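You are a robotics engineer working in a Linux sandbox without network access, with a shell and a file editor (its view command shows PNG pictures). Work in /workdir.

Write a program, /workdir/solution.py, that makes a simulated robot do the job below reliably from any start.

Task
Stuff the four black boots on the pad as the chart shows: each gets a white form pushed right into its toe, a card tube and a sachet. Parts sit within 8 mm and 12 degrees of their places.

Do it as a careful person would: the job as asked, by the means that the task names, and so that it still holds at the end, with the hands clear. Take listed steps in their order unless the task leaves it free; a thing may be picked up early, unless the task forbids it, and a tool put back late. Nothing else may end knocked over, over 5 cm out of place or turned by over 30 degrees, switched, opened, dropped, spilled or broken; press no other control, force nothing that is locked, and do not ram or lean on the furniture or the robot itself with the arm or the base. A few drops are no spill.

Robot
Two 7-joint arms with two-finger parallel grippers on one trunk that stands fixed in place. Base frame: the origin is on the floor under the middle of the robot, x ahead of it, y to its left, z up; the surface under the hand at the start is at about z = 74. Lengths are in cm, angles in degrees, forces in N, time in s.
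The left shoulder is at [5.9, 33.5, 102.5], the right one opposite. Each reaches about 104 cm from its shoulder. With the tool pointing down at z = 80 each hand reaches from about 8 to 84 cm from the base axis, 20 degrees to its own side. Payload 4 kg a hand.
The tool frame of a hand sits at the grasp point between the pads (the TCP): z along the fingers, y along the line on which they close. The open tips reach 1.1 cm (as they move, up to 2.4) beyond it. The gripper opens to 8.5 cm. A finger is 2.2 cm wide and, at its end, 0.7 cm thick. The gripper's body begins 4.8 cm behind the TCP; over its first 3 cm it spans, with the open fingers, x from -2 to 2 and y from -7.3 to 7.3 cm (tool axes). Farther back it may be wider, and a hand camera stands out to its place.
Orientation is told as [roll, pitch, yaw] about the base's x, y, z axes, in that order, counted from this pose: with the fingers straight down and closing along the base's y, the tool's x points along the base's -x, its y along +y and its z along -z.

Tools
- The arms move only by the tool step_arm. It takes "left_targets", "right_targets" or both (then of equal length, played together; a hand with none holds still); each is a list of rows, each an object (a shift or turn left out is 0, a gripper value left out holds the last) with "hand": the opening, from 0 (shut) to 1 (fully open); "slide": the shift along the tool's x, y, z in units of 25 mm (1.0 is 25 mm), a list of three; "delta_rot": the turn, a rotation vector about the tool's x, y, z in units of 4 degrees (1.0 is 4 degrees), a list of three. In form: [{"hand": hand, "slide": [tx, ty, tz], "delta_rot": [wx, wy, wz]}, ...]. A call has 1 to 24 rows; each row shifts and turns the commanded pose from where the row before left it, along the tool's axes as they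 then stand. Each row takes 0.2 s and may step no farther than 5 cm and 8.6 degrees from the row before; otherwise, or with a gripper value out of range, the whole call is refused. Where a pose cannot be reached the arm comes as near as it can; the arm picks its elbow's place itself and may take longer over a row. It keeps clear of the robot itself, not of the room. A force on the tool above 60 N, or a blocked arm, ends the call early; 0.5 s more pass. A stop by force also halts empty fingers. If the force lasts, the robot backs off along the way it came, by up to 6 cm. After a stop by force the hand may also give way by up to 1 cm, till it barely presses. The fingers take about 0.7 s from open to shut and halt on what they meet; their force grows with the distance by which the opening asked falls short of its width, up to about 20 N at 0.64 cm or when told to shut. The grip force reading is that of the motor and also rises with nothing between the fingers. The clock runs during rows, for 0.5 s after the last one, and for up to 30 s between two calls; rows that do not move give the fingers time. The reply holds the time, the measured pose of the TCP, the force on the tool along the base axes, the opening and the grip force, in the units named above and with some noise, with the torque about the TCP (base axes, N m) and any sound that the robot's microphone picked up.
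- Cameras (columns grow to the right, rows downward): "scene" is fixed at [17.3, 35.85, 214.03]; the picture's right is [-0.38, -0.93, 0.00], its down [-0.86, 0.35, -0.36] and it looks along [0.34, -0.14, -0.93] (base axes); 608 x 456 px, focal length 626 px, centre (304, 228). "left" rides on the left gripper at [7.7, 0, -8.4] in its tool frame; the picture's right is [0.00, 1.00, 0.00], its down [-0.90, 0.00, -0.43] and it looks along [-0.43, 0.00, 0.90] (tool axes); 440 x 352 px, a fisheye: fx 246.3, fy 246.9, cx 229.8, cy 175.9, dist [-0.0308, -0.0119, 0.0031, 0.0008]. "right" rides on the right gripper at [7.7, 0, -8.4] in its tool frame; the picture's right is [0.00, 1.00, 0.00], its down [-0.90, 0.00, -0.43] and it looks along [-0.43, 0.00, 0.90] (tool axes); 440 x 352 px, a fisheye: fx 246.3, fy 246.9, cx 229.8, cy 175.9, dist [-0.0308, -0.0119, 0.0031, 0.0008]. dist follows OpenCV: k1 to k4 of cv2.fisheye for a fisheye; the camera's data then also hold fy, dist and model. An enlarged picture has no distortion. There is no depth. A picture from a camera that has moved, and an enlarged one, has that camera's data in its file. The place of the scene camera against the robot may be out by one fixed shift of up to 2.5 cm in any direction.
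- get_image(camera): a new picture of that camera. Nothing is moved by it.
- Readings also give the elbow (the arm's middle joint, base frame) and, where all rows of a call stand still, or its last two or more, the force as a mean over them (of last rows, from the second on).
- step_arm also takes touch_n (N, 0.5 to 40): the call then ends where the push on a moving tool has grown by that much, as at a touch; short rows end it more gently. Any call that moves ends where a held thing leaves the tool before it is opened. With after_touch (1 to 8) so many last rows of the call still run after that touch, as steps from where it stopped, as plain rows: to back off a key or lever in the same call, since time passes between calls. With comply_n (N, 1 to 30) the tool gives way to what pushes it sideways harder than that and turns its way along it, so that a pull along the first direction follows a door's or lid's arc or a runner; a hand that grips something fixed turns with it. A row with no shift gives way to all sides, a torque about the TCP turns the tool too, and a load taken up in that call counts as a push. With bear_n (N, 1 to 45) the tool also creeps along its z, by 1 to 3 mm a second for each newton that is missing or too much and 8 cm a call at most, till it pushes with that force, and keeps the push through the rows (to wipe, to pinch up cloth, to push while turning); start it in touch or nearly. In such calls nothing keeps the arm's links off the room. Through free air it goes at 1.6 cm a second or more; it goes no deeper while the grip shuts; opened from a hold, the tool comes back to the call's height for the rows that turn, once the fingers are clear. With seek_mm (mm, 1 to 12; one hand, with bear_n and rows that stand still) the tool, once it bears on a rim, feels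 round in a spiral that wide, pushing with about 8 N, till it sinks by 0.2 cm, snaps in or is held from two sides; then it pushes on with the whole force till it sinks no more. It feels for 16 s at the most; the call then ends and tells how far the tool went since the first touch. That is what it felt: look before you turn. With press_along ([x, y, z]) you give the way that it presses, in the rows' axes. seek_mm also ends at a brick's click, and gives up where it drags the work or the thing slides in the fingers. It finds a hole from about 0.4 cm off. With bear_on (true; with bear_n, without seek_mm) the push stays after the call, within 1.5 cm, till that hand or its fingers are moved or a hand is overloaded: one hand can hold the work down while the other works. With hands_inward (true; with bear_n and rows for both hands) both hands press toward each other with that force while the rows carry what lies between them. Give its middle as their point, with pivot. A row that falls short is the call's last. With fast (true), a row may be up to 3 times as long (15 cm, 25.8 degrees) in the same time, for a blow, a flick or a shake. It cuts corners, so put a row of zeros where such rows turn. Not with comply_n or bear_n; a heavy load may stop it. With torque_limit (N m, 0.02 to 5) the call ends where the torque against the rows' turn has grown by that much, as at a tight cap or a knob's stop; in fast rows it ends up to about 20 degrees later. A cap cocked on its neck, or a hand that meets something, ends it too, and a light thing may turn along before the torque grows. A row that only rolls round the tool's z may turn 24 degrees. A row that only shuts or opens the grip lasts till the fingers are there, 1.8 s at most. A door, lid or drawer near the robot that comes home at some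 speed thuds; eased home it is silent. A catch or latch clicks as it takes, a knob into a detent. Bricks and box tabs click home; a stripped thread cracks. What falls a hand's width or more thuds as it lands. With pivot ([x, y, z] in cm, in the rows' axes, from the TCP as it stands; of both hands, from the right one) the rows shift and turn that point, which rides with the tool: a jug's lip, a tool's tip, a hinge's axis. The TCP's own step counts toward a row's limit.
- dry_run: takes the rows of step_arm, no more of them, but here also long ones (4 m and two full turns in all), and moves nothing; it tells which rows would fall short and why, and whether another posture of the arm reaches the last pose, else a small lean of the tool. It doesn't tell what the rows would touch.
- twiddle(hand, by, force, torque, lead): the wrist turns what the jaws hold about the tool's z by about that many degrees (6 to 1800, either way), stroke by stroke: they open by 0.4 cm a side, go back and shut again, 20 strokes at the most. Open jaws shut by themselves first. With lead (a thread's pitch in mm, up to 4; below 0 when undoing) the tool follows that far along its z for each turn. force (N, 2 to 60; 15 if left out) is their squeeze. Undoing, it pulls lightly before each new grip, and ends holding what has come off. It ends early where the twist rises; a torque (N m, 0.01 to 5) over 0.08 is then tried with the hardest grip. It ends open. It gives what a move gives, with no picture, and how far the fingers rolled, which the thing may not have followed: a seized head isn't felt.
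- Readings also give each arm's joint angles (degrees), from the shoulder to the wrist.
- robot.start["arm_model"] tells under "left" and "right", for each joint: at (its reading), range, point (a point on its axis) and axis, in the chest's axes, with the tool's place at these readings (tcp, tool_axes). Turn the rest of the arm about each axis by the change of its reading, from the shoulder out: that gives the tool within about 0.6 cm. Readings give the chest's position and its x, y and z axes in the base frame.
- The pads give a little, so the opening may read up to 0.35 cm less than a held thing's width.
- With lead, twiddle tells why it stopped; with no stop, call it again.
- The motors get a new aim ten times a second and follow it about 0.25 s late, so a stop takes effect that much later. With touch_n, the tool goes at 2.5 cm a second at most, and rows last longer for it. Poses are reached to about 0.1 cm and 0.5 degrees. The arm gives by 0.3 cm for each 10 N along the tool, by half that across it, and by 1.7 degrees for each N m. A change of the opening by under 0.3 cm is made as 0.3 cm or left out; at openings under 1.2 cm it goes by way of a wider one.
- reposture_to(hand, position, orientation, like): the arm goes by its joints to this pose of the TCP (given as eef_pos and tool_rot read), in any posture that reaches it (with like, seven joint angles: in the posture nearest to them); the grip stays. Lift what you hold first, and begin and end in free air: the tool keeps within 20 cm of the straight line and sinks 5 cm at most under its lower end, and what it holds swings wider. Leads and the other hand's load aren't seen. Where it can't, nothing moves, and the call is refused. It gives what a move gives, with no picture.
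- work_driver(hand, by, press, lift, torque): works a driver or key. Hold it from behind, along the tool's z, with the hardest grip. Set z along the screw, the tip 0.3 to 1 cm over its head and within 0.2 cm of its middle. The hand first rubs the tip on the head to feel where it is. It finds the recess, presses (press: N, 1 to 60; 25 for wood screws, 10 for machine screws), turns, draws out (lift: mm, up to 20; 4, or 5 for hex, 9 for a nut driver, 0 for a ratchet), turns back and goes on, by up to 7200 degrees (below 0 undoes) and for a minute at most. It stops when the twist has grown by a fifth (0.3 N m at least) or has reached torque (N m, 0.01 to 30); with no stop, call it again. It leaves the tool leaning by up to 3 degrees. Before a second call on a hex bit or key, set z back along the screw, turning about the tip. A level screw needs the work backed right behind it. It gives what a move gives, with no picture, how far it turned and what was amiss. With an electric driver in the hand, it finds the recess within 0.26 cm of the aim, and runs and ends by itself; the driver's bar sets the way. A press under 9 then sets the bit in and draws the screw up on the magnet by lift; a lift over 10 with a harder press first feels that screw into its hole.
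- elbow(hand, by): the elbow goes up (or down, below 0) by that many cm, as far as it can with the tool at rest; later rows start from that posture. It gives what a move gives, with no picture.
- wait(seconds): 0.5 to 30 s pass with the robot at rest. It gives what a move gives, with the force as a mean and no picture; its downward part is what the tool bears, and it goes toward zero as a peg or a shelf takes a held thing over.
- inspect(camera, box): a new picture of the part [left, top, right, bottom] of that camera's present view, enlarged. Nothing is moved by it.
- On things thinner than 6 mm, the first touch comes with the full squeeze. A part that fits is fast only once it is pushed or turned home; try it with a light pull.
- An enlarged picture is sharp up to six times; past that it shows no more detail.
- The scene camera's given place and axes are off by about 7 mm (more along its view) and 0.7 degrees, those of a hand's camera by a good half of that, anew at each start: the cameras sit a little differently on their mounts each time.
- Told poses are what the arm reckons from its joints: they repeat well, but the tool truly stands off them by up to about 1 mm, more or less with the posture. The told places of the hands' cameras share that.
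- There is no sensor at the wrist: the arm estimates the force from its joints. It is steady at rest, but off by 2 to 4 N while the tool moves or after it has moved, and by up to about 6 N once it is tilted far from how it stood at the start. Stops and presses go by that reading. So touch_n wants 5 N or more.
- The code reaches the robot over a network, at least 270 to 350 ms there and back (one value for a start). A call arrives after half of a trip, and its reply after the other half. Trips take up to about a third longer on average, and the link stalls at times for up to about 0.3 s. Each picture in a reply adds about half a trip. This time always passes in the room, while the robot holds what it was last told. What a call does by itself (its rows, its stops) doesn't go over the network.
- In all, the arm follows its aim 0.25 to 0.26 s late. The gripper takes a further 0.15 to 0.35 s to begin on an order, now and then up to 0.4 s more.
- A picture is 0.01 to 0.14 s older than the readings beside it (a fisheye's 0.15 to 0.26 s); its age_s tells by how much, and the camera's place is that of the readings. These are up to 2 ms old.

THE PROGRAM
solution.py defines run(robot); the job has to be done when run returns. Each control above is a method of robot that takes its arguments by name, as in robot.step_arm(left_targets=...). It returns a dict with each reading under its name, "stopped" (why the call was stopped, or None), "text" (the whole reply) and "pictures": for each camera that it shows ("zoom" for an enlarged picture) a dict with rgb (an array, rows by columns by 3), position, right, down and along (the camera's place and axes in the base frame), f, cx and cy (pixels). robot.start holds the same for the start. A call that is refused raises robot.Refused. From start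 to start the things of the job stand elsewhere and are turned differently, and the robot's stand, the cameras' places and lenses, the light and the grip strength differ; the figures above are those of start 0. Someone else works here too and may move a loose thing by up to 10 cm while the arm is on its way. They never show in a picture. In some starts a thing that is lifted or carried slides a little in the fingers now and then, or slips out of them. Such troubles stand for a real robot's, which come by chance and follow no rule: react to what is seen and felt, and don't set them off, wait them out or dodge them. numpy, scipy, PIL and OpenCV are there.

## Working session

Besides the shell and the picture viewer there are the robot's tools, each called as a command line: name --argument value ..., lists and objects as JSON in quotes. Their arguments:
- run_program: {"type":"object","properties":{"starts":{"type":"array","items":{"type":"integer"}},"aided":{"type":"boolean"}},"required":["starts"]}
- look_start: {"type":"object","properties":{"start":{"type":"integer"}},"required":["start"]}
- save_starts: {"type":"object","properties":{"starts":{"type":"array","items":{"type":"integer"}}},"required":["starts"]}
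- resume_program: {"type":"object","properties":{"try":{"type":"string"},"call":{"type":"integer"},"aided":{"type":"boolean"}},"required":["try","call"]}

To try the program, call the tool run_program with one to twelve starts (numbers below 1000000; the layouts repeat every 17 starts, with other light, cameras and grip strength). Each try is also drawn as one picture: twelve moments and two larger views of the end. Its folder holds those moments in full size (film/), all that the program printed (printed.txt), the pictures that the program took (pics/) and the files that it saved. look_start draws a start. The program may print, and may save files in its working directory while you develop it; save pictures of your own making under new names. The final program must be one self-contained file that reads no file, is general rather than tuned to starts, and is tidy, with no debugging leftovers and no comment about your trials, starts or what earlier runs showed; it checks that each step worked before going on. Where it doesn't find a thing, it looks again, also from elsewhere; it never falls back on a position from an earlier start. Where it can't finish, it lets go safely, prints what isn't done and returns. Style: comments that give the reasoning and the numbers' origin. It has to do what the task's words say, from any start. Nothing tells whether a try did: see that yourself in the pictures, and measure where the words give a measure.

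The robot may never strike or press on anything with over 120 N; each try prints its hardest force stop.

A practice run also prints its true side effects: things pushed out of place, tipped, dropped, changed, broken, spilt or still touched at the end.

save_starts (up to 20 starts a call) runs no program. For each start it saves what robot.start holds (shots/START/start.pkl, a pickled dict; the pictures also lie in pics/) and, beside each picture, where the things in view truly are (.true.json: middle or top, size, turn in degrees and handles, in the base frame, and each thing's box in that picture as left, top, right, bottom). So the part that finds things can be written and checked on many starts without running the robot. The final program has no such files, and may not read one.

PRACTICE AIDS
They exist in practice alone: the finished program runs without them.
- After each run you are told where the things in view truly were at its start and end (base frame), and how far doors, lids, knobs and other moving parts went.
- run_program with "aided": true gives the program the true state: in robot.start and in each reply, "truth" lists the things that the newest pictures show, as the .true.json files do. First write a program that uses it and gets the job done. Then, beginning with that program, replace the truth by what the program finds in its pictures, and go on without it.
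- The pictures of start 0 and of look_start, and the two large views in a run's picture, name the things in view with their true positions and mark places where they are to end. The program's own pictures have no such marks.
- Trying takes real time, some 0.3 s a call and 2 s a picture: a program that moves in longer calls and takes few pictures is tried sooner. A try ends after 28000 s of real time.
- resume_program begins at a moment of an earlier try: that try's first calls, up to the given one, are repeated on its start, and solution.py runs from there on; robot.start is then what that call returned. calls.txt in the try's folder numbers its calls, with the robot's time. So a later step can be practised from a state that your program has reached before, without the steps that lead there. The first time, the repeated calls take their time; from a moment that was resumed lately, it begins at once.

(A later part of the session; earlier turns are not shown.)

```bash
cd /workdir && ls && cat build.sh && cat stub.py && wc -l src/* && grep JUDGE runs/042*/log.txt | head -150
```

```text
__pycache__
aided.py
ba.py
build.sh
cands.pkl
cases.pkl
cl.npz
dev.py
drops.py
ds.py
exp1.py
exp2.py
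fallback1.py
final.py
formS.npy
formfit.py
formfit2.py
formfit3.py
formfit4.py
formp.npy
geo.py
grid.py
lay.py
lg.sh
lib.py
mont.py
moved.py
pics
plan1.py
plan2.py
plan3.py
plan4.py
racks.pkl
reach.py
rec.py
rect.py
rect2.py
ribs.npy
runs
sdf.npy
shapefit.py
shots
sift.pkl
solution.py
src
src_old17
src_old27
src_old30
src_old36
start0
stub.py
t.py
t1.py
t10.py
t11.py
t12.py
t13.py
t14.py
t15.py
t16.py
t17.py
t18.py
t19.py
t2.py
t20.py
t21.py
t22.py
t23.py
t24.py
t25.py
t26.py
t27.py
t28.py
t29.py
t3.py
t30.py
t31.py
t32.py
t33.py
t34.py
t35.py
t36.py
t37.py
t38.py
t39.py
t4.py
t40.py
t41.py
t42.py
t43.py
t44.py
t45.py
t46.py
t47.py
t48.py
t49.py
t5.py
t50.py
t51.py
t52.py
t53.py
t54.py
t55.py
t6.py
t7.py
t8.py
t9.py
tabfit.py
v
vis.py
zooms.pkl
zs.py
#!/bin/sh
cd /workdir; cat src/[a-z]_*.py > final.py
import sys; sys.path.insert(0,'/workdir')
from rec import drive
def run(robot): drive(robot)
    5 src/a_a_doc.py
  118 src/a_base.py
  216 src/b_arm.py
  309 src/d_view.py
  128 src/e_shapes.py
  200 src/f_things.py
   47 src/g_grips.py
  524 src/h_job.py
 1547 total
runs/042_start51/log.txt:[660] JUDGE boot 0.0 0 | form - | tube [ 0.   0.2 -0.1] t1 | sachet [-0.1  0.1 -0.1] t1
runs/042_start51/log.txt:[660] JUDGE boot 0.1 0 | form [-0.  -0.1  0. ] t3 | tube [-0.1 -0.3 -0.1] t1 | sachet [ 0.3 -0.3 -0.1] t2
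runs/042_start51/log.txt:[660] JUDGE boot 0.0 0 | form [0.1 0.  0. ] t3 | tube [ 0.1  0.  -0.1] t2 | sachet [ 0.5 -0.1 -0.1] t2
runs/042_start51/log.txt:[660] JUDGE boot 0.0 0 | form [0.1 0.  0. ] t3 | tube - | sachet -
runs/042_start52/log.txt:[501] JUDGE boot 0.0 0 | form - | tube [-0.   0.1 -0.1] t2 | sachet -
runs/042_start52/log.txt:[501] JUDGE boot 0.0 0 | form [ 0. -0.  0.] t3 | tube [-0.1 -0.1 -0.1] t1 | sachet -
runs/042_start52/log.txt:[501] JUDGE boot 0.1 0 | form [-0.   0.1  0. ] t3 | tube [ 0.1  0.3 -0.1] t2 | sachet [ 0.4  0.3 -0.1] t2
runs/042_start52/log.txt:[501] JUDGE boot 0.0 0 | form [ 0.1 -0.   0. ] t3 | tube [ 0.  -0.1 -0.1] t1 | sachet [ 0.3 -0.  -0.1] t2
runs/042_start53/log.txt:[440] JUDGE boot 0.0 0 | form [-0.1  0.1 -0. ] t3 | tube [-0.1  0.2 -0.2] t1 | sachet -
runs/042_start53/log.txt:[440] JUDGE boot 0.0 0 | form [ 0.  0. -0.] t3 | tube [ 0.2 -0.1 -0.2] t1 | sachet -
runs/042_start53/log.txt:[440] JUDGE boot 0.0 0 | form [-0.2  0.2 -0. ] t3 | tube [ 0.3  0.  -0.2] t2 | sachet -
runs/042_start53/log.txt:[440] JUDGE boot 0.1 0 | form [-0.1  0.1 -0. ] t3 | tube [-0.1 -0.2 -0.2] t1 | sachet [ 0.3 -0.2 -0.1] t2
runs/042_start54/log.txt:[433] JUDGE boot 0.0 0 | form [0.  0.1 0. ] t3 | tube [-0.   0.1 -0.1] t2 | sachet -
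runs/042_start54/log.txt:[433] JUDGE boot 0.1 0 | form [-0.1 -0.1  0. ] t3 | tube [-0.  -0.  -0.1] t1 | sachet -
runs/042_start54/log.txt:[433] JUDGE boot 0.1 0 | form [-0.1 -0.1  0. ] t3 | tube [-0.1 -0.1 -0.1] t2 | sachet -
runs/042_start54/log.txt:[433] JUDGE boot 0.2 -2 | form [-0.  0.  0.] t3 | tube [ 0.  -0.1 -0.1] t1 | sachet [ 0.3 -0.2 -0.1] t2
runs/042_start56/log.txt:[439] JUDGE boot 0.1 -1 | form [-0.   0.1  0. ] t3 | tube [ 0.1  0.1 -0.1] t2 | sachet -
runs/042_start56/log.txt:[439] JUDGE boot 0.2 -1 | form [ 0.1 -0.1  0. ] t3 | tube [ 0.1 -0.3 -0.1] t1 | sachet [ 0.4 -0.5 -0.1] t4
runs/042_start56/log.txt:[439] JUDGE boot 0.2 -1 | form [0. 0. 0.] t3 | tube [ 0.1 -0.  -0.1] t2 | sachet -
runs/042_start56/log.txt:[439] JUDGE boot 0.2 -1 | form [0.1 0.  0. ] t3 | tube [-0.   0.1 -0.1] t1 | sachet [ 0.4  0.1 -0.1] t2
runs/042_start58/log.txt:[411] JUDGE boot 0.1 -1 | form [-0.1  0.1  0. ] t3 | tube [-0.3  0.3 -0.1] t1 | sachet -
runs/042_start58/log.txt:[411] JUDGE boot 0.1 0 | form [-0.1  0.1  0. ] t3 | tube [-0.1 -0.1 -0.1] t1 | sachet -
runs/042_start58/log.txt:[411] JUDGE boot 0.0 0 | form [-0.   0.1  0. ] t3 | tube [ 0.2  0.3 -0.1] t2 | sachet -
runs/042_start58/log.txt:[411] JUDGE boot 0.0 0 | form [-0.1  0.1  0. ] t3 | tube [-0.2  0.1 -0.1] t1 | sachet [ 0.2  0.  -0.1] t1
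runs/042_start60/log.txt:[405] JUDGE boot 0.1 0 | form [0.  0.1 0. ] t3 | tube [ 0.1  0.4 -0.1] t2 | sachet -
runs/042_start60/log.txt:[405] JUDGE boot 0.1 -1 | form [ 0.1 -0.1  0. ] t3 | tube [-0.2 -0.1 -0.1] t1 | sachet -
runs/042_start60/log.txt:[405] JUDGE boot 0.0 -1 | form [0.  0.2 0. ] t3 | tube [ 0.1  0.1 -0.1] t2 | sachet -
runs/042_start60/log.txt:[405] JUDGE boot 0.1 0 | form [-0.  -0.1  0. ] t3 | tube [-0.1  0.  -0.1] t1 | sachet [ 0.3  0.  -0.1] t2
runs/042_start62/log.txt:[421] JUDGE boot 0.1 0 | form [-0.  0.  0.] t3 | tube [ 0.   0.1 -0.1] t2 | sachet -
runs/042_start62/log.txt:[421] JUDGE boot 0.1 -1 | form [-0.1 -0.1  0. ] t3 | tube [ 0.1 -0.1 -0.1] t1 | sachet -
runs/042_start62/log.txt:[421] JUDGE boot 0.2 -1 | form [-0.   0.1  0. ] t3 | tube [-0.   0.2 -0.1] t2 | sachet -
runs/042_start62/log.txt:[421] JUDGE boot 0.0 0 | form [ 0.1 -0.1  0. ] t3 | tube [-0.1  0.  -0.1] t1 | sachet [-0.3 -0.2 -0.1] t1
runs/042_start64/log.txt:[409] JUDGE boot 0.3 -2 | form [0. 0. 0.] t3 | tube [ 0.1  0.1 -0.1] t2 | sachet -
runs/042_start64/log.txt:[409] JUDGE boot 0.1 0 | form [ 0.  -0.1  0. ] t3 | tube [-0.1  0.1 -0.1] t1 | sachet -
runs/042_start64/log.txt:[409] JUDGE boot 0.3 1 | form [-0.2 -0.1 -0. ] t3 | tube [ 0.2  0.  -0.2] t2 | sachet -
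runs/042_start64/log.txt:[409] JUDGE boot 0.0 0 | form [0.1 0.  0. ] t3 | tube [-0.1  0.  -0.1] t1 | sachet [ 0.2 -0.  -0.1] t1
runs/042_start66/log.txt:[407] JUDGE boot 0.1 0 | form [ 0.1 -0.1  0. ] t3 | tube [ 0.1  0.  -0.1] t2 | sachet -
runs/042_start66/log.txt:[407] JUDGE boot 0.0 0 | form [0.2 0.  0. ] t3 | tube [-0.1 -0.1 -0.1] t1 | sachet -
runs/042_start66/log.txt:[407] JUDGE boot 0.1 0 | form [-0.2  0.1  0. ] t3 | tube [ 0.1  0.  -0.1] t2 | sachet -
runs/042_start66/log.txt:[407] JUDGE boot 0.0 0 | form [0.  0.1 0. ] t3 | tube [ 0.1  0.  -0.1] t1 | sachet [ 0.5 -0.1 -0.1] t1
runs/042_start67/log.txt:[403] JUDGE boot 0.1 -1 | form - | tube [ 0.1  0.2 -0.1] t2 | sachet [ 0.4  0.2 -0.1] t2
runs/042_start67/log.txt:[403] JUDGE boot 0.1 0 | form [0.1 0.1 0. ] t3 | tube [ 0.   0.1 -0.1] t1 | sachet -
runs/042_start67/log.txt:[403] JUDGE boot 0.0 0 | form [ 0.1 -0.2  0. ] t3 | tube [ 0.1 -0.1 -0.1] t2 | sachet -
runs/042_start67/log.txt:[403] JUDGE boot 0.1 0 | form [ 0.  -0.1  0. ] t3 | tube [ 0.   0.  -0.1] t1 | sachet [ 0.4  0.  -0.1] t2
```

```bash
cd /workdir && cat src/a_a_doc.py src/a_base.py src/b_arm.py
```

```text
"""Stuff four boots: a form into each toe, a card tube on each heel, a sachet down each tube.

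Everything is found in the hand cameras' pictures, by fitting the things' outlines to the edges there. Each step
looks, acts on what it sees and looks again, until the look shows that it is done. Units: cm, degrees, N.
"""
import contextlib
import copy
import itertools
from typing import NamedTuple

import cv2
import numpy as np
from scipy.interpolate import PchipInterpolator
from scipy.ndimage import gaussian_filter, map_coordinates
from scipy.optimize import least_squares
from scipy.spatial.transform import Rotation

TABLE = 74.0
X, Y, Z = np.eye(3)
YAWS = sorted(range(-165, 181, 15), key=abs)  # the least turn comes first and so wins a tie


class Trouble(Exception):
    """A step did not work out."""


class Lost(Trouble):
    """A step cannot be done, so trying again is of no use."""


def require(condition, complaint):
    if not condition:
        raise Trouble(complaint)


def first(choice):
    return choice[0]


# ---------------------------------------------------------------- poses (4 x 4, cm)

def pose(R=np.eye(3), p=(0, 0, 0)):
    M = np.eye(4)
    M[:3, :3], M[:3, 3] = R, p
    return M


def shift(x=0.0, y=0.0, z=0.0):
    return pose(p=(x, y, z))


def spin(rotvec):
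    """A turn by a rotation vector in degrees."""
    return pose(Rotation.from_rotvec(rotvec, degrees=True).as_matrix())


def flat(x, y, z, yaw):
    return shift(x, y, z) @ spin(yaw * Z)


def turn_of(M):
    return Rotation.from_matrix(M[:3, :3]).as_rotvec(degrees=True)


def heading(M):
    return np.degrees(np.arctan2(M[1, 0], M[0, 0]))


def inv(M):
    return np.linalg.inv(M)


def put(M, points):
    return np.asarray(points, float) @ M[:3, :3].T + M[:3, 3]


def norm(v):
    return np.linalg.norm(v, axis=-1)


def unit(v):
    return v / (norm(v)[..., None] + 1e-12)


def dot(a, b):
    return (a * b).sum(-1)


def cos(deg):
    return np.cos(np.radians(deg))


def sin(deg):
    return np.sin(np.radians(deg))


def axes_along(z, y):
    y = unit(y - dot(y, z) * z)
    return np.c_[np.cross(y, z), y, z]


def blend(A, B, s):
    M = A @ spin(s * turn_of(inv(A) @ B))
    M[:3, 3] = (1 - s) * A[:3, 3] + s * B[:3, 3]
    return M


def subdivide(poses, step, angle):
    """The poses after the first, with more between them so that no stride exceeds step and angle."""
    out = []
    for A, B in zip(poses, poses[1:]):
        D = inv(A) @ B
        n = max(1, int(np.ceil(max(norm(D[:3, 3]) / step, norm(turn_of(D)) / angle))))
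        out += [blend(A, B, (i + 1) / n) for i in range(n)]
    return out


DOWN = spin(180 * Y)  # the tool at roll = pitch = yaw = 0; its camera is then on the robot's side


def pointing(azimuth, tilt):
    """The tool tilted from straight down toward the azimuth, the camera on its upper side."""
    return spin(azimuth * Z) @ spin(-tilt * Y) @ spin(180 * Z) @ DOWN


# ---------------------------------------------------------------- the hand and the room

OPEN = 8.5
CLEAR = 96.5  # carrying height of the lowest point: the boots' pull tabs end at 94.1


def tip_reach(gap):
    """How far the fingertips stand beyond the TCP: they swing on 5.7 cm links, 2.4 cm when shut."""
    return 2.4 - 5.68 + np.sqrt(5.7 ** 2 - (gap / 2 - 0.61) ** 2)


def hand_points(gap):
    """Points on the hand's outline in the tool frame, measured in pictures of the gripper."""
    g, r = gap / 2, tip_reach(gap)
    knee = 6.35 + 0.22 * g
    finger = [(1.1, g + 0.65, r), (1.1, g + 1.3, r - 1.1), (1.1, g + 1.3, r - 3.7), (1.95, g + 2.9, r - 4.7),
              (1.4, knee, -6.6), (2.0, 4.2, -8.5), (3.0, 3.0, -14)]
    lines = [finger, [(1.1, g, r), (1.1, g, r - 3.7), (2.0, 1.0, -4.8), (2.0, 0, -4.8)]]
    points = [np.linspace(a, b, 5) * (sx, sy, 1) for line in lines for a, b in zip(line, line[1:])
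              for sx in (-1, 1) for sy in (-1, 1)]
    points.append(list(itertools.product((-5.7, 4.5, 7, 9.7), (-2, 0, 2), (-7, -9.5, -12))))  # camera and its mount
    points.append([(5 * cos(a), 5 * sin(a), z) for a in range(0, 360, 45) for z in range(-36, -14, 3)])  # wrist
    return np.vstack(points)


def clearance(poses, points, columns, wall):
    """Least distance of points that ride on the poses from the table, the wall and columns (x, y, radius, top)."""
    P = np.vstack([put(M, points) for M in poses])
    least = min(P[:, 2].min() - TABLE, wall - P[:, 0].max())
    P = P[P[:, 2] < 104]
    if len(P):
        C = columns[((columns[:, :2] > P[:, :2].min(0) - 8) & (columns[:, :2] < P[:, :2].max(0) + 8)).all(1)]
        aside = np.hypot(P[:, None, 0] - C[:, 0], P[:, None, 1] - C[:, 1]) - C[:, 2]
        least = np.maximum(aside, P[:, None, 2] - C[:, 3]).min(initial=least)
    return least


# ---------------------------------------------------------------- an arm

UPPER, FORE, WRIST = 42.1, 31.45, 31.0  # link lengths, from the arm model


class Arm:
    def __init__(self, robot, side):
        self.robot, self.side = robot, side
        joint = np.array(robot.start["arm_model"][side]["point"]) + robot.start["chest position"]
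        self.shoulder = np.r_[joint[0, :2], joint[1, 2]]
        self.note(robot.start)
        self.aim = self.pose  # rows count from the commanded pose, so it is tracked here
        self.outward = 1 if side == "left" else -1
        self.calibration = ()
        self.load = self.view = None

    def note(self, reply):
        read = lambda name: reply[f"{self.side}_{name}"]
        R = Rotation.from_euler("xyz", read("tool_rot"), degrees=True).as_matrix()
        self.pose = pose(R, read("eef_pos")) @ DOWN
        self.gap, self.elbow, self.joints = read("finger_gap"), read("elbow"), read("joint angles")
        self.stopped = reply["stopped"]

    def as_view(self, picture):
        # The camera's place is reckoned from the tool's, since it is the tool that has to meet what is seen.
        return View({**picture, "position": put(self.pose, CAMERA[:3, 3])}, self.gap, *self.calibration)

    def look(self):
        self.view = self.as_view(self.robot.get_image(camera=self.side)["pictures"][self.side])
        return self.view

    def zoom(self, point):
        """The last view again, enlarged 5.5 times round a point."""
        u, v = self.view.project(point).round().astype(int).tolist()
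        reply = self.robot.inspect(camera=self.side, box=[u - 40, v - 32, u + 40, v + 32])
        return self.as_view(reply["pictures"]["zoom"])

    def slack(self, poses, roll=True):
        """Degrees to spare at the tightest joint for each pose, with the elbow swung up to 45 degrees aside."""
        M = np.asarray(poses)[..., None, :, :]
        t = M[..., :3, 2]
        v = M[..., :3, 3] - WRIST * t - self.shoulder
        d, e = norm(v), unit(v)
        angle = lambda c: np.degrees(np.arccos(np.clip(c, -1, 1)))
        lift = angle((UPPER ** 2 + d ** 2 - FORE ** 2) / (2 * UPPER * d))[..., None]
        up = unit(Z - e * e[..., 2:])
        swing = np.arange(-45, 46, 15)[:, None]
        upper = cos(lift) * e + sin(lift) * (cos(swing) * up + sin(swing) * np.cross(e, up))
        fore = unit(v - UPPER * upper)
        bend = angle((d ** 2 - UPPER ** 2 - FORE ** 2) / (2 * UPPER * FORE))
        # Joint 4 ends at 145 and loses its grip on the distance near 0, joint 6 ends at 117, joint 7 at 175.
        spare = np.minimum(np.minimum(bend - 20, 141 - bend), 113 - angle(dot(fore, t)))
        spare = np.where(d > UPPER + FORE, -20 - d + UPPER + FORE, spare)
        if roll:
            hinge = unit(np.cross(fore, t))
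            hinge *= np.where(dot(hinge, np.cross(upper, fore)) < 0, -1, 1)[..., None]
            spare = np.minimum(spare, 168 - angle(-dot(hinge, M[..., :3, 1])))
        return (spare - 0.1 * abs(swing[:, 0])).max(-1)

    def rows(self, poses):
        steps = [inv(A) @ B for A, B in zip([self.aim] + poses, poses)]
        return [{"slide": list(D[:3, 3] / 2.5), "delta_rot": list(turn_of(D) / 4)} for D in steps]

    def move(self, *goals, step=4.0, angle=7.5, gap=None, **options):
        """Go through the goals in straight lines; False if the move was stopped."""
        poses = subdivide([self.aim, *goals], step, angle)
        for i in range(0, len(poses), 24):
            part = poses[i:i + 24]
            rows = self.rows(part)
            if gap is not None:
                rows[0]["hand"] = min(1.0, gap / OPEN)
            self.note(self.robot.step_arm(**{f"{self.side}_targets": rows}, **options))
            short = norm(self.pose[:3, 3] - part[-1][:3, 3]) > 1.5
            if self.stopped or short:
                self.aim = self.pose
                return False
            self.aim = blend(part[-1], self.pose, 0.3)  # bleeds off any error in the tracked aim
        return True

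    def grip(self, gap):
        self.note(self.robot.step_arm(**{f"{self.side}_targets": [{"hand": min(1.0, gap / OPEN)}]}))

    def let_go(self, gap=None):
        self.grip(gap or self.load.grip.release)
        self.load = None

    def would_reach(self, poses):
        keep = np.unique(np.linspace(0, len(poses) - 1, 24).round().astype(int))
        try:
            reply = self.robot.dry_run(**{f"{self.side}_targets": self.rows([poses[i] for i in keep])})
        except self.robot.Refused:
            return False
        return "fall short" not in reply["text"]

    def within_reach(self, M, spare=0):
        """The pose, slid toward or away from the shoulder by as little as brings it within reach."""
        out = unit((M[:3, 3] - WRIST * M[:3, 2] - self.shoulder) * (1, 1, 0))
        tries = np.repeat(M[None], 61, 0)
        tries[:, :3, 3] += np.array(sorted(range(-40, 21), key=abs))[:, None] * out
        return tries[np.argmax(self.slack(tries, roll=False) >= spare)]

    def route(self, A, B, body, extra_turn=0):
        """Two legs: up from A till the body is above everything and across; then down to B."""
        raised = lambda M: shift(z=max(0, CLEAR - put(M, body)[:, 2].min())) @ M
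        axis = np.cross(A[:3, 2], B[:3, 2])
        swing = unit(axis) * np.degrees(np.arctan2(norm(axis), A[:3, 2] @ B[:3, 2]))
        twist = turn_of(inv(spin(swing) @ A) @ B)[2]
        twist -= extra_turn * np.sign(twist)
        a, b = raised(A)[:3, 3], raised(B)[:3, 3]
        n = int(max(norm(b - a) / 4, np.hypot(norm(swing), twist) / 7.5)) + 2
        across = [raised(pose((spin(s * swing) @ A @ spin(s * twist * Z))[:3, :3], a + s * (b - a)))
                  for s in np.linspace(0, 1, n)]
        # The corner at the top comes twice, which lets the arm catch up before it turns.
        over = [self.within_reach(M) for M in subdivide([A, across[0]], 3, 7.5) + across]
        down = [self.within_reach(M) for M in subdivide([across[-1], B], 3, 7.5)[:-1]]
        return (over, down + [B]) if down else (over + [B],)

    @property
    def turned_over(self):
        """Whether the wrist is twisted half round and bent backward. It then soon runs into its limits."""
        return abs(self.joints[4]) > 90 and self.joints[5] < -15

    def unwind(self, goal):
        """Go by the joints to high above the goal, into a posture with the shoulder and the wrist unwound."""
        high = lambda M: self.within_reach(shift(z=max(0, 117 - M[2, 3])) @ M)  # it may sink by 5 and swing a load of 16
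        self.move(high(self.aim))
        if self.turned_over:
            # reposture_to seldom finds a way out of that, so rows turn the wrist's three joints back. The tool
            # swings out ahead in this, so the wrist is first drawn in, away from the wall.
            self.move(shift(*((38, self.shoulder[1]) - put(self.aim, -WRIST * Z)[:2])) @ self.aim)
            twist, bend, roll = np.multiply(self.joints[4:], (self.outward, 1, self.outward))
            wrist = shift(*put(self.aim, -WRIST * Z))
            fore = unit(wrist[:3, 3] - self.elbow)
            hinge = unit(np.cross(self.aim[:3, 2], fore))
            if self.turned_over and wrist[0, 3] < 42:
                self.move(*[high(wrist @ spin(-s * twist * fore) @ spin(s * (60 - bend) * hinge) @ inv(wrist)
                                 @ self.aim @ spin(-s * roll * Z)) for s in np.linspace(0, 1, 24)])
        M = high(goal)
        angles = Rotation.from_matrix((M @ inv(DOWN))[:3, :3]).as_euler("xyz", degrees=True)
        x, y, _ = M[:3, 3] - self.shoulder
        like = [-self.outward * np.degrees(np.arctan2(y, x)), 20, 0, 60, 0, 100, 0]  # the elbow up, toward the tool
        with contextlib.suppress(self.robot.Refused):
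            self.note(self.robot.reposture_to(hand=self.side, position=list(M[:3, 3]), orientation=list(angles), like=like))
        self.aim = self.pose

    def finds_way(self, goal, gap=None, then=()):
        """A way over the top of everything to a posture from which the poses in then are in reach too, or None."""
        body = hand_points(self.gap if gap is None else gap)
        if self.load:
            body = np.vstack([body, put(self.load.in_hand, self.load.hull)])
        ahead = shift(42, self.shoulder[1]) @ pointing(0, 0)  # the upper arm is upright there, so it unwinds freely
        for start in (ahead, goal) if self.turned_over and not self.load else (None, ahead, goal):
            if start is not None:
                self.unwind(start)
            for extra_turn in (0, 360):
                way = self.route(self.aim, goal, body, extra_turn)
                if self.would_reach(sum(way, []) + subdivide([goal, *then], 3, 7.5)):
                    return way

    def follow(self, way, gap=None):
        for leg in way:
            if not self.move(*leg, step=4.6, angle=8.2, gap=gap):  # a row may be 5 cm and 8.6 degrees long
                return False
            if self.elbow[0] > 20 and self.elbow[2] < 116:  # over the table: it must not come down to the chart's top
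                self.note(self.robot.elbow(hand=self.side, by=20))
        return True

    def travel(self, goal, gap=None, then=()):
        way = self.finds_way(goal, gap, then)
        require(way, f"the {self.side} arm finds no way to {goal[:3, 3].round()}")
        return self.follow(way, gap)

    def park(self):
        """Out to its own side, elbow and all."""
        rest = shift(42, 66 * self.outward, 117) @ pointing(40 * self.outward, 10)
        self.travel(rest, None if self.load else OPEN)
        self.unwind(rest)
```

```bash
cd /workdir && cat src/d_view.py src/e_shapes.py
```

```text
# ---------------------------------------------------------------- pictures

CAMERA = shift(7.7, 0, -8.4) @ spin(-25.56 * Y) @ spin(90 * Z)  # the hand camera in the tool frame, as told
PINHOLE = (1 / 3, 2 / 15, 17 / 315, 62 / 2835)  # an enlarged picture as a fisheye: the tangent's series


class View:
    """A hand camera's picture. The mount corrects the camera's told place; white is the table's colour."""

    def __init__(self, picture, gap, mount=np.eye(4), white=160.0):
        self.rgb, self.gap = picture["rgb"], gap
        axes = np.c_[picture["right"], picture["down"], picture["along"]]
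        self.told = pose(Rotation.from_matrix(axes).as_matrix(), picture["position"])
        self.focal = np.array([picture["f"], picture.get("fy", picture["f"])])
        self.centre = np.array([picture["cx"], picture["cy"]])
        self.lens = np.r_[picture.get("dist", PINHOLE)[::-1], 1]
        self.adjust(mount, white)

    def adjust(self, mount, white):
        self.camera = self.told @ mount
        self.free = self.unhidden()
        # Tones put the table at 200; the square root evens out grain and contrast from black leather to white pulp.
        tone = 200 * np.sqrt((self.rgb + 2.0) / white)
        grey = tone.mean(-1, keepdims=True)
        self.tone = np.float32(gaussian_filter(grey, (0.7, 0.7, 0)) + gaussian_filter(tone - grey, (1.1, 1.1, 0)))

    @property
    def eye(self):
        return self.camera[:3, 3]

    def project(self, points):
        p = (points - self.eye) @ self.camera[:3, :3]
        r = np.hypot(p[..., 0], p[..., 1]) + 1e-9
        angle = np.minimum(np.arctan2(r, p[..., 2]), 1.4)
        return self.centre + self.focal * p[..., :2] * (angle * np.polyval(self.lens, angle ** 2) / r)[..., None]

    def rays(self, pixels):
        """Unit rays in the camera's own axes."""
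        q = (pixels - self.centre) / self.focal
        r = angle = norm(q)[..., None] + 1e-9
        for _ in range(8):
            angle = r / np.polyval(self.lens, angle ** 2)
        return np.concatenate([np.sin(angle) * q / r, np.cos(angle)], -1)

    def unhidden(self):
        """The pixels that show the room: not the hand, the picture's border or the fisheye's black corners."""
        mask = np.zeros(self.rgb.shape[:2], np.uint8)
        cv2.circle(mask, tuple(self.centre.astype(int).tolist()), 238, 1, -1)
        mask[:2] = mask[-2:] = mask[:, :2] = mask[:, -2:] = 0
        g, r = self.gap / 2, tip_reach(self.gap)
        pieces = [[(1.1, g, r), (1.1, g + 0.7, r), (1.1, g + 1.35, r - 1.1), (1.1, g, r - 3.8), (1.1, g + 1.35, r - 3.8)],
                  [(1.4, g, r - 3.7), (1.4, g + 2, r - 3.7), (1.4, g + 3.3, r - 4.6), (1.95, 0.3, -6.5),
                   (1.95, g + 0.1, r - 4.2), (1.4, 6.5 + 0.22 * g, -6.3), (2.0, 5, -8)],
                  [(2.1, 0, -4.7), (2.1, 2.5, -4.7), (2.1, 4, -8), (2.1, 0, -8)]]
        for piece, side in itertools.product(pieces, (-1, 1)):
            corners = np.vstack([np.multiply(piece, (front, side, 1)) for front in (-1, 1)])
            pixels = self.project(put(self.told @ inv(CAMERA), corners))
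            cv2.fillConvexPoly(mask, cv2.convexHull(pixels.round().astype(np.int32)), 0)
        return cv2.erode(mask, np.ones((5, 5), np.uint8)) > 0

    def behind(self, points):
        """The same view without what a convex thing with these points hides."""
        view, hidden = copy.copy(self), np.zeros(self.free.shape, np.uint8)
        cv2.fillConvexPoly(hidden, cv2.convexHull(self.project(points).round().astype(np.int32)), 1)
        view.free = self.free & (cv2.dilate(hidden, np.ones((11, 11), np.uint8)) == 0)
        return view

    def shows(self, pixels):
        u, v = np.moveaxis(pixels.round().astype(int), -1, 0)
        return self.free[v.clip(0, self.free.shape[0] - 1), u.clip(0, self.free.shape[1] - 1)]

    def sample(self, pixels):
        q = pixels.astype(np.float32).reshape(len(pixels), -1, 2)
        return cv2.remap(self.tone, q, None, cv2.INTER_LINEAR, borderMode=cv2.BORDER_REPLICATE).reshape(
            *pixels.shape[:-1], 3)


# Things are found by their outlines. An outline is an array of edge elements, each four vectors: a point, the
# edge's direction, a step to one side (as far as the colour there holds), and a cue: how that side differs,
# as weights on the red, green and blue tones. The weights bring a usual edge to a contrast of 5 to 20.
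LIGHTER, EITHER = np.full(3, 1 / 3), np.zeros(3)
BLUER = np.array([-1.5, 0, 1.5])  # pulp is 3 % bluer than the table, in shadow too
BROWNER = -0.2 * BLUER


def pulp_colour(tone):
    """From 0 to 1. Blue less red is about 0 on the table, 4 to 5 on a form and over 8 on the chart."""
    blue = tone[..., 2] - tone[..., 0]
    return np.interp(blue, (0, 3.2, 6.3, 8.5), (0, 1, 1, 0)) * np.interp(tone[..., 1], (120, 150), (0, 1))


def outline(points, side, cue, along=None):
    points = np.asarray(points, float)
    along = np.gradient(points, axis=0) if along is None else along
    return np.stack(np.broadcast_arrays(points, unit(along), side, cue), 1)


def segment(a, b, side, cue, n=6):
    return outline(np.linspace(a, b, n + 2)[1:-1], side, cue, np.subtract(b, a))


def carried(M, edges):
    out = edges.copy()
    out[:, :3] = edges[:, :3] @ M[:3, :3].T
    out[:, 0] += M[:3, 3]
    return out


def seen_as(shape, M, view):
    """shape(eye) gives the outline that an eye sees, both in the thing's own frame."""
    return shape(put(inv(M), view.eye))


def in_picture(view, edges):
    """The elements' pixels, and unit steps along them and across them toward their cue's side."""
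    point, along, side, _ = edges.transpose(1, 0, 2)
    at = view.project(point)
    along = unit(view.project(point + 0.05 * along) - at)
    across = along[:, ::-1] * (1, -1)
    return at, along, across * np.where(dot(view.project(point + 0.1 * side) - at, across) < 0, -1, 1)[:, None]


def contrast(view, cue, a, b, along=np.zeros((1, 1, 2))):
    """How far the tones at the pixels a differ from those at b as the cues say (elements by rows)."""
    step = np.mean([view.sample(a + d) - view.sample(b + d) for d in along], 0)
    return np.where(cue.any(1)[:, None], dot(step, cue[:, None]), abs(step.mean(-1))) * (view.shows(a) & view.shows(b))


def find_edges(view, edges, reach):
    """For each element the nearest clear edge in the picture: its normal, its pixel and a weight (0: none)."""
    at, along, across = in_picture(view, edges)
    offsets = np.arange(-reach, reach + 0.1, 0.5)
    a, b = (at[:, None] + (offsets + k)[:, None] * across[:, None] for k in (1, -1))
    found = contrast(view, edges[:, 3], a, b, [k * along[:, None] for k in (-1.5, 0, 1.5)])
    before, peak, after, offsets = found[:, :-2], found[:, 1:-1], found[:, 2:], offsets[1:-1]
    weight = np.where((peak >= before) & (peak > after) & (peak > 1.5), peak / (abs(peak) + 6), 0)  # grain: up to 1.5
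    best = (weight * np.exp(-0.7 * (offsets / reach) ** 2)).argmax(1)
    before, peak, after, weight = (a[np.arange(len(best)), best] for a in (before, peak, after, weight))
    offset = offsets[best] + 0.25 * np.clip((after - before) / (2 * peak - before - after + 1e-6), -1, 1)
    return across, at + offset[:, None] * across, weight * view.shows(at)


def search(shape, views, attitudes, middle, extent, step, colour):
    """Slide a shape over a grid round the middle (x, y) in each attitude. Gives (score, pose), the best first."""
    grid = np.array(list(itertools.product(*(np.arange(-e, e + 0.01, step) for e in extent), [0]))) + (*middle[:2], 0)
    blocks = np.unique((grid - grid[0]) // 12, axis=0, return_inverse=True)[1].ravel()  # an outline holds over 12 cm
    total, count = np.zeros((2, len(attitudes), len(grid)))
    for (k, A), view, block in itertools.product(enumerate(attitudes), views, range(blocks.max() + 1)):
        spots = grid[blocks == block]
        edges = carried(A, seen_as(shape, shift(*spots.mean(0)) @ A, view))
        edges = edges[edges[:, 3].any(1) & (norm(edges[:, 2]) > 0.25)]
        edges = edges[::1 + len(edges) // 45]
        if len(edges):
            a, b = (view.project(spots[:, None] + edges[:, 0] + sign * edges[:, 2]) for sign in (1, -1))
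            shown, a, b = view.shows(a) & view.shows(b), view.sample(a), view.sample(b)
            agrees = colour(a) - colour(b) if colour else np.clip(dot(a - b, edges[:, 3]) / 4, -1, 1)
            worth = 0.03 + unit(view.eye - spots - edges[:, 0].mean(0))[:, 2] ** 8  # from above, less is hidden
            total[k, blocks == block] += worth * (shown * agrees).mean(1)
            count[k, blocks == block] += worth * shown.mean(1)
    scores = total / (count + 0.06)  # a glimpse counts for less than a full view
    found, best = [], scores.max(0)
    while best.max() > 0.1 and len(found) < 12:
        i = best.argmax()
        found.append((best[i], shift(*grid[i]) @ attitudes[scores[:, i].argmax()]))
        best[norm(grid - grid[i]) < 4] = 0
    return found


def fit(shape, views, guess, spread, pivot):
    """Move a shape's outline onto the edges in the views. Gives its pose and how well it then matches.

    spread says how far the thing may be from the guess, in cm along and degrees about the pivot's axes.
    """
    scale, rest = np.diag(spread)[np.nonzero(spread)], inv(pivot) @ guess

    def placed(x):
        change, M = x @ scale, np.tile(np.eye(4), (*x.shape[:-1], 1, 1))
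        M[..., :3, :3], M[..., :3, 3] = Rotation.from_rotvec(change[..., 3:], degrees=True).as_matrix(), change[..., :3]
        return pivot @ M @ rest

    def outlines(M):
        seen = [(view, seen_as(shape, M, view)) for view in views]
        return [(view, edges) for view, edges in seen if len(edges)]

    def settle(x):
        for reach in (5, 3, 2):
            M = placed(x)
            seen = [(view, edges[:, 0], *find_edges(view, carried(M, edges), reach)) for view, edges in outlines(M)]

            def misses(dx):
                M = placed(x + dx)
                return np.concatenate([weight * dot(view.project(put(M, points)) - pixels, across)
                                       for view, points, across, pixels, weight in seen] + [0.4 * (x + dx)])

            x = x + least_squares(misses, 0 * x, loss="cauchy", f_scale=reach / 6, max_nfev=10).x
        return placed(x), match(shape, views, placed(x))

    # Shadows and seams give false edges, so the whole range is tried roughly before the best places are settled.
    tries = np.random.default_rng(0).uniform(-1.2, 1.2, (min(3000, 40 ** len(scale)), len(scale)))
    poses, rough = placed(tries), np.zeros(len(tries))
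    for view, edges in outlines(guess):
        edges = edges[::1 + len(edges) // 70]
        across = 2 * in_picture(view, carried(guess, edges))[2][:, None]
        at = view.project((poses[:, :3, :3] @ edges[:, 0].T + poses[:, :3, 3:]).transpose(2, 0, 1))
        found = contrast(view, edges[:, 3], at + across, at - across)
        rough += (found / (abs(found) + 10)).mean(0)
    starts = [0 * tries[0]]
    for _ in range(3):
        starts.append(tries[rough.argmax()])
        rough[norm(tries - starts[-1]) < 0.35] = -9
    return max(map(settle, starts), key=lambda result: result[1])


def match(shape, views, M):
    """How well the pictures bear out the shape at this pose, from 0 to 1."""
    scores = []
    for view in views:
        edges = carried(M, seen_as(shape, M, view))
        if len(edges):
            across, pixels, weight = find_edges(view, edges, 2.5)
            at = view.project(edges[:, 0])
            scores += list((np.minimum(2 * weight, 1) * np.exp(-dot(at - pixels, across) ** 2 / 2))[view.shows(at)])
    return sum(scores) / max(len(scores), 16)


def pad_edges():
    """The edges of the open hand's pads as its own camera sees them, in the tool frame."""
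    face, tip = 4.26, tip_reach(OPEN)
    inner, outer, root = face + 0.11, face + 0.635, tip - 3.74  # the light plate behind the dark rubber
    edges = np.vstack([segment((1.1, inner, tip - 0.3), (1.1, inner, root), Y, LIGHTER, 8),
                       segment((1.1, outer, tip - 1.4), (1.1, outer, root), -Y, LIGHTER),
                       segment((1.1, inner, root), (1.1, outer, root), Z, LIGHTER, 4),
                       segment((-1.1, face, tip - 0.3), (-1.1, face, root), -X, LIGHTER, 8),
                       segment((1, face, tip), (-1, face, tip), Z, LIGHTER)])
    return np.vstack([edges, carried(np.diag([1, -1, 1, 1]), edges)])


def matched_rays(views):
    """Rows of two views' numbers and their rays to a feature that both show."""
    sift = cv2.SIFT_create(contrastThreshold=0.02, enable_precise_upscale=True)
    found, pairs = [], []
    for view in views:
        grey = cv2.cvtColor(view.rgb, cv2.COLOR_RGB2GRAY)
        grey = cv2.resize(grey, None, fx=2, fy=2, interpolation=cv2.INTER_CUBIC)
        keys, looks = sift.detectAndCompute(grey, view.free.astype(np.uint8).repeat(2, 0).repeat(2, 1))
        found.append((view.rays(np.array([k.pt for k in keys]).reshape(-1, 2) / 2 - 0.25), looks))
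    for i, j in itertools.combinations(range(len(views)), 2):
        if norm(views[i].eye - views[j].eye) > 3 and min(len(found[i][0]), len(found[j][0])) > 2:
            for a, b in cv2.BFMatcher().knnMatch(found[i][1], found[j][1], k=2):
                if a.distance < 0.7 * b.distance:
                    pairs.append([i, j, *found[i][0][a.queryIdx], *found[j][0][a.trainIdx]])
    return np.array(pairs).reshape(-1, 8)


def calibrate(views):
    """A camera's true seat on its mount and the table's colour in it, from several views with the hand open.

    Rays to a far feature must meet, which settles the camera's turn; the finger pads must show where they are,
    which settles its place.
    """
    pairs, told = matched_rays(views), np.array([view.told for view in views])
    mount = lambda x: shift(*x[:3]) @ spin(x[3:])

    def ray_misses(x, pairs):
        A, B = ((told @ mount(x))[pairs[:, k].astype(int)] for k in (0, 1))
        a, b = dot(A[:, :3, :3], pairs[:, None, 2:5]), dot(B[:, :3, :3], pairs[:, None, 5:])
        across_a, across_b = (np.cross(B[:, :3, 3] - A[:, :3, 3], ray) for ray in (a, b))
        return views[0].focal[0] * dot(across_a, b) / np.hypot(norm(across_a), norm(across_b))  # pixels

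    hand = copy.copy(views[0])  # in the mean of all views only the fingers stay sharp
    hand.tone, hand.free = np.mean([view.tone for view in views], 0), np.ones_like(hand.free)
    pads = carried(hand.told @ inv(CAMERA), pad_edges())
    x = np.zeros(6)
    for limit, reach in ((6, 0), (2, 0), (1.5, 3), (1, 2)):  # pixels
        good = pairs[abs(ray_misses(x, pairs)) < limit]
        hand.camera = hand.told @ mount(x)
        if reach == 3:  # the pads may be 25 pixels from where they are expected, so they are searched for first
            moved = fit(lambda eye: pads, [hand], np.eye(4), (0.6, 0.6, 0.6, 0, 0, 0), hand.told)[0]
            x[:3] -= moved[:3, 3] @ hand.told[:3, :3]
            hand.camera = hand.told @ mount(x)
        across, pixels, weight = find_edges(hand, pads, max(reach, 2))

        def misses(x):
            hand.camera = hand.told @ mount(x)
            on_pads = (reach > 0) * weight * dot(hand.project(pads[:, 0]) - pixels, across)
            # The rays' errors go together (they are the arm's), so their number must not outvote the pads.
            return np.r_[ray_misses(x, good) * min(1, 10 / np.sqrt(len(good) + 1)), on_pads, 0.5 * x]

        x = least_squares(misses, x, loss="soft_l1", f_scale=0.3).x
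    return mount(x), table_colour(views)


def table_colour(views):
    """The commonest light colour on a grid over the table."""
    grid = np.array(list(itertools.product(range(34, 90), range(-60, 80), [TABLE])))
    colours = []
    for view in views:
        pixels = view.project(grid)
        u, v = pixels[view.shows(pixels)].round().astype(int).T
        colours.append(gaussian_filter(view.rgb + 2.0, (1.5, 1.5, 0))[v, u])
    colours = np.vstack(colours)
    colours = colours[colours[:, 1] > 0.7 * np.percentile(colours[:, 1], 85)]
    blue = colours[:, 2] / colours[:, 0]
    for width in (0.06, 0.03, 0.015, 0.015):
        alike = abs(blue - np.median(blue)) < width
        colours, blue = colours[alike], blue[alike]
    return colours.mean(0)


# ---------------------------------------------------------------- the things' shapes, measured in pictures

def ring(a, b, z, side, cue, n=36):
    """An ellipse round the z axis; side is the step outward."""
    t = np.arange(n) * 360 / n
    along = np.c_[-a * sin(t), b * cos(t), 0 * t]
    return outline(np.c_[a * cos(t), b * sin(t), z + 0 * t], side * unit(np.cross(along, Z)), cue, along)


# A form is a thin shell, open below and behind. Its frame lies on the table, x toward the tip. Each rib, from the
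# cut rear edge to the tip, gives the x and z of its feet, the x and z of its crest, and its half width.
RIBS = [(-2.5, 0.2, -8.0, 9.35, 3.33), (-1.15, 0.2, -4.6, 6.35, 3.23), (1.0, 0.25, -1.3, 4.55, 3.13),
        (3.5, 0.25, 3.5, 3.8, 2.9), (5.45, 0.3, 6.55, 2.95, 2.7), (6.3, 0.35, 7.9, 0.5, 2.4)]


def form_surface():
    foot_x, foot_z, crest_x, crest_z, width = PchipInterpolator(range(6), RIBS)(np.linspace(0, 5, 21)).T[..., None]
    t = np.linspace(2, 178, 31)
    aside, rise = np.sign(cos(t)) * abs(cos(t)) ** 0.87, sin(t) ** 0.87  # a little squarer than an ellipse
    return np.stack([foot_x + (crest_x - foot_x) * rise ** 0.53, width * aside, foot_z + (crest_z - foot_z) * rise], -1)


FORM = form_surface()
FORM_NORMALS = unit(np.cross(np.gradient(FORM, axis=1), np.gradient(FORM, axis=0)))


def form_outline(eye):
    sight = unit(eye - FORM)
    facing, forward = dot(FORM_NORMALS, sight), unit(np.gradient(FORM, axis=0))
    points, inward, along = [], [], []
    for f, S, N in ((facing, FORM, FORM_NORMALS), (facing.T, FORM.swapaxes(0, 1), FORM_NORMALS.swapaxes(0, 1))):
        i, j = np.nonzero(f[:, 1:] * f[:, :-1] < 0)  # where the surface turns away
        s = (f[i, j] / (f[i, j] - f[i, j + 1]))[:, None]
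        points.append(S[i, j] + s * (S[i, j + 1] - S[i, j]))
        inward.append(-N[i, j] - s * (N[i, j + 1] - N[i, j]))
        along.append(np.cross(inward[-1], eye - points[-1]))
    outside, below = facing > 0, eye[2] < 0
    cut = dot(forward[0], sight[0]) < -0.3  # where the rear edge shows its brown cut face
    for where, into, shown in ((np.s_[:, 0], FORM[:, 1] - FORM[:, 0], outside[:, 0] != below),
                               (np.s_[:, -1], FORM[:, -2] - FORM[:, -1], outside[:, -1] != below),
                               (np.s_[-1, ::2], -forward[-1, ::2], outside[-1, ::2] != below),
                               (np.s_[0], forward[0], (outside[0] | below) & ~cut)):
        points.append(FORM[where][shown])
        inward.append(into[shown])
        along.append(np.gradient(FORM[where], axis=0)[shown])
    points, inward, along = np.vstack(points), unit(np.vstack(inward)), np.vstack(along)
    cut &= outside[0] | (dot(eye - FORM[0, 15], (-0.88, 0, -0.47)) > -0.5 * abs(eye[1]))  # the eye is behind the rear edge
    rear, out, round_ = FORM[0][cut], FORM_NORMALS[0][cut], np.gradient(FORM[0], axis=0)[cut]
    return np.vstack([outline(points, 1.5 * inward, BLUER, along), outline(points, 0.5 * inward, EITHER, along),
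                      outline(rear, -0.1 * out, BROWNER - LIGHTER / 2, round_)])


def boot_rim(out, side):
    """A line round a boot's mouth, so far outside the middle of its piping. It rises toward both ends.

    A boot's frame lies under the middle of its length, at floor level, x toward the toe.
    """
    rim = ring(6.06 + out, 3.73 + out, 91.02, side, LIGHTER, 48)
    c = rim[:, 0, 0] / (6.06 + out)
    rim[:, 0] += np.c_[-6.85 + 0 * c, 0 * c, 0.74 * c ** 2 + 0.35 * c]
    return rim[c > -0.99]


TAB = np.vstack([segment((-12.67, 0.67 * k, 92), (-13.13, 0.67 * k, 93.9), 0.3 * k * Y, LIGHTER, 4) for k in (-1, 1)]
                + [segment((-13.13, -0.67, 93.9), (-13.13, 0.67, 93.9), 0.2 * (Z - X), LIGHTER, 3)])
MOUTH = np.vstack([boot_rim(0, 0.6), TAB])
TUBE_OUT, TUBE_IN, TUBE_LONG = 2.76, 2.485, 16.0
TUBE_END = np.vstack([ring(2.8, 2.8, TUBE_LONG, -0.1, EITHER), ring(2.47, 2.47, TUBE_LONG, 0.1, LIGHTER)])  # in a boot


def tube_outline(eye):
    """A tube's frame lies in its lower end."""
    edges = []
    for z, facing in ((0, eye[2] < 0), (TUBE_LONG, eye[2] > TUBE_LONG)):
        outer = ring(TUBE_OUT, TUBE_OUT, z, -0.4, BROWNER, 28)
        near = dot(eye[:2] - outer[:, 0, :2], outer[:, 0, :2]) > 0
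        if facing:
            outer[near, 2] /= 4
            outer[near, 3] = LIGHTER  # the cut end against the wall
            far = ring(TUBE_IN, TUBE_IN, TUBE_LONG - z, 0.2, EITHER, 28)  # as far as it shows through the bore
            through = eye + (far[:, 0] - eye) * (z - eye[2]) / (TUBE_LONG - z - eye[2])
            edges += [outer, ring(TUBE_IN, TUBE_IN, z, 0.1, LIGHTER, 28), far[norm(through[:, :2]) < TUBE_IN - 0.15]]
        else:
            outer[:, 2] = 0.4 * np.sign(TUBE_LONG / 2 - z) * Z
            edges.append(outer[near])
    away = norm(eye[:2])
    for k in (-1, 1) if away > TUBE_OUT + 1 else ():
        a = np.degrees(np.arctan2(eye[1], eye[0]) + k * np.arccos(TUBE_OUT / away))
        out = np.array([cos(a), sin(a), 0])
        edges.append(segment(TUBE_OUT * out, TUBE_OUT * out + TUBE_LONG * Z, -0.6 * out, BROWNER, 13))
    return np.vstack(edges)


SLOTS = [(x, y) for x in (-3.58, 3.58) for y in (-2.46, 2.46)]


def rack_outline(eye):
    """The rack's frame lies on the table, x along its slots."""
    a, b, top = 6.95, 4.47, 2.16
    edges = []
    for x, y in SLOTS:
        mirror = np.diag([np.sign(x), np.sign(y), 1, 1])
        end, flank = np.where(put(mirror, eye)[:2] > (a, b), 0, top)  # of a side that shows, the foot is the outline
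        quarter = [segment((a, 0, end), (a, b, end), -0.6 * X, BROWNER, 4), segment((0, b, flank), (a, b, flank), -0.6 * Y, BROWNER, 6)]
        edges += [carried(mirror, e) for e in quarter]
        for k in (-1, 1):
            edges += [segment((x - 2.13, y + 0.5 * k, top), (x + 2.13, y + 0.5 * k, top), 0.1 * k * Y, LIGHTER, 4),
                      segment((x + 2.13 * k, y - 0.5, top), (x + 2.13 * k, y + 0.5, top), 0.1 * k * X, LIGHTER, 2)]
    return np.vstack(edges)


# A sachet is a pillow of 4 x 0.8 x 5.2 cm. Its frame lies in its lower seam, x along that.
PILLOW = np.array([*itertools.product((-2, 2), [0], (0, 5.2)), *itertools.product((-0.8, 0.8), (-0.36, 0.36), (1.3, 3.9))])


def sachet_outline(eye):
    sight = unit(2.6 * Z - eye)
    seen = (PILLOW - eye) @ axes_along(sight, np.roll(sight, 1) * (1, -1, 2))
    corners = PILLOW[cv2.convexHull(np.float32(seen[:, :2] / seen[:, 2:]), returnPoints=False)[:, 0]]
    edges = []
    for a, b in zip(corners, np.roll(corners, 1, 0)):
        across = np.cross(b - a, sight)
        inward = unit(across) * np.sign(dot(across, 2.6 * Z - a))
        edges += [segment(a, b, step * inward, cue, 1 + int(1.5 * norm(across)))
                  for step, cue in ((0.35, BLUER), (0.2, EITHER))]
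    return np.vstack(edges)
```

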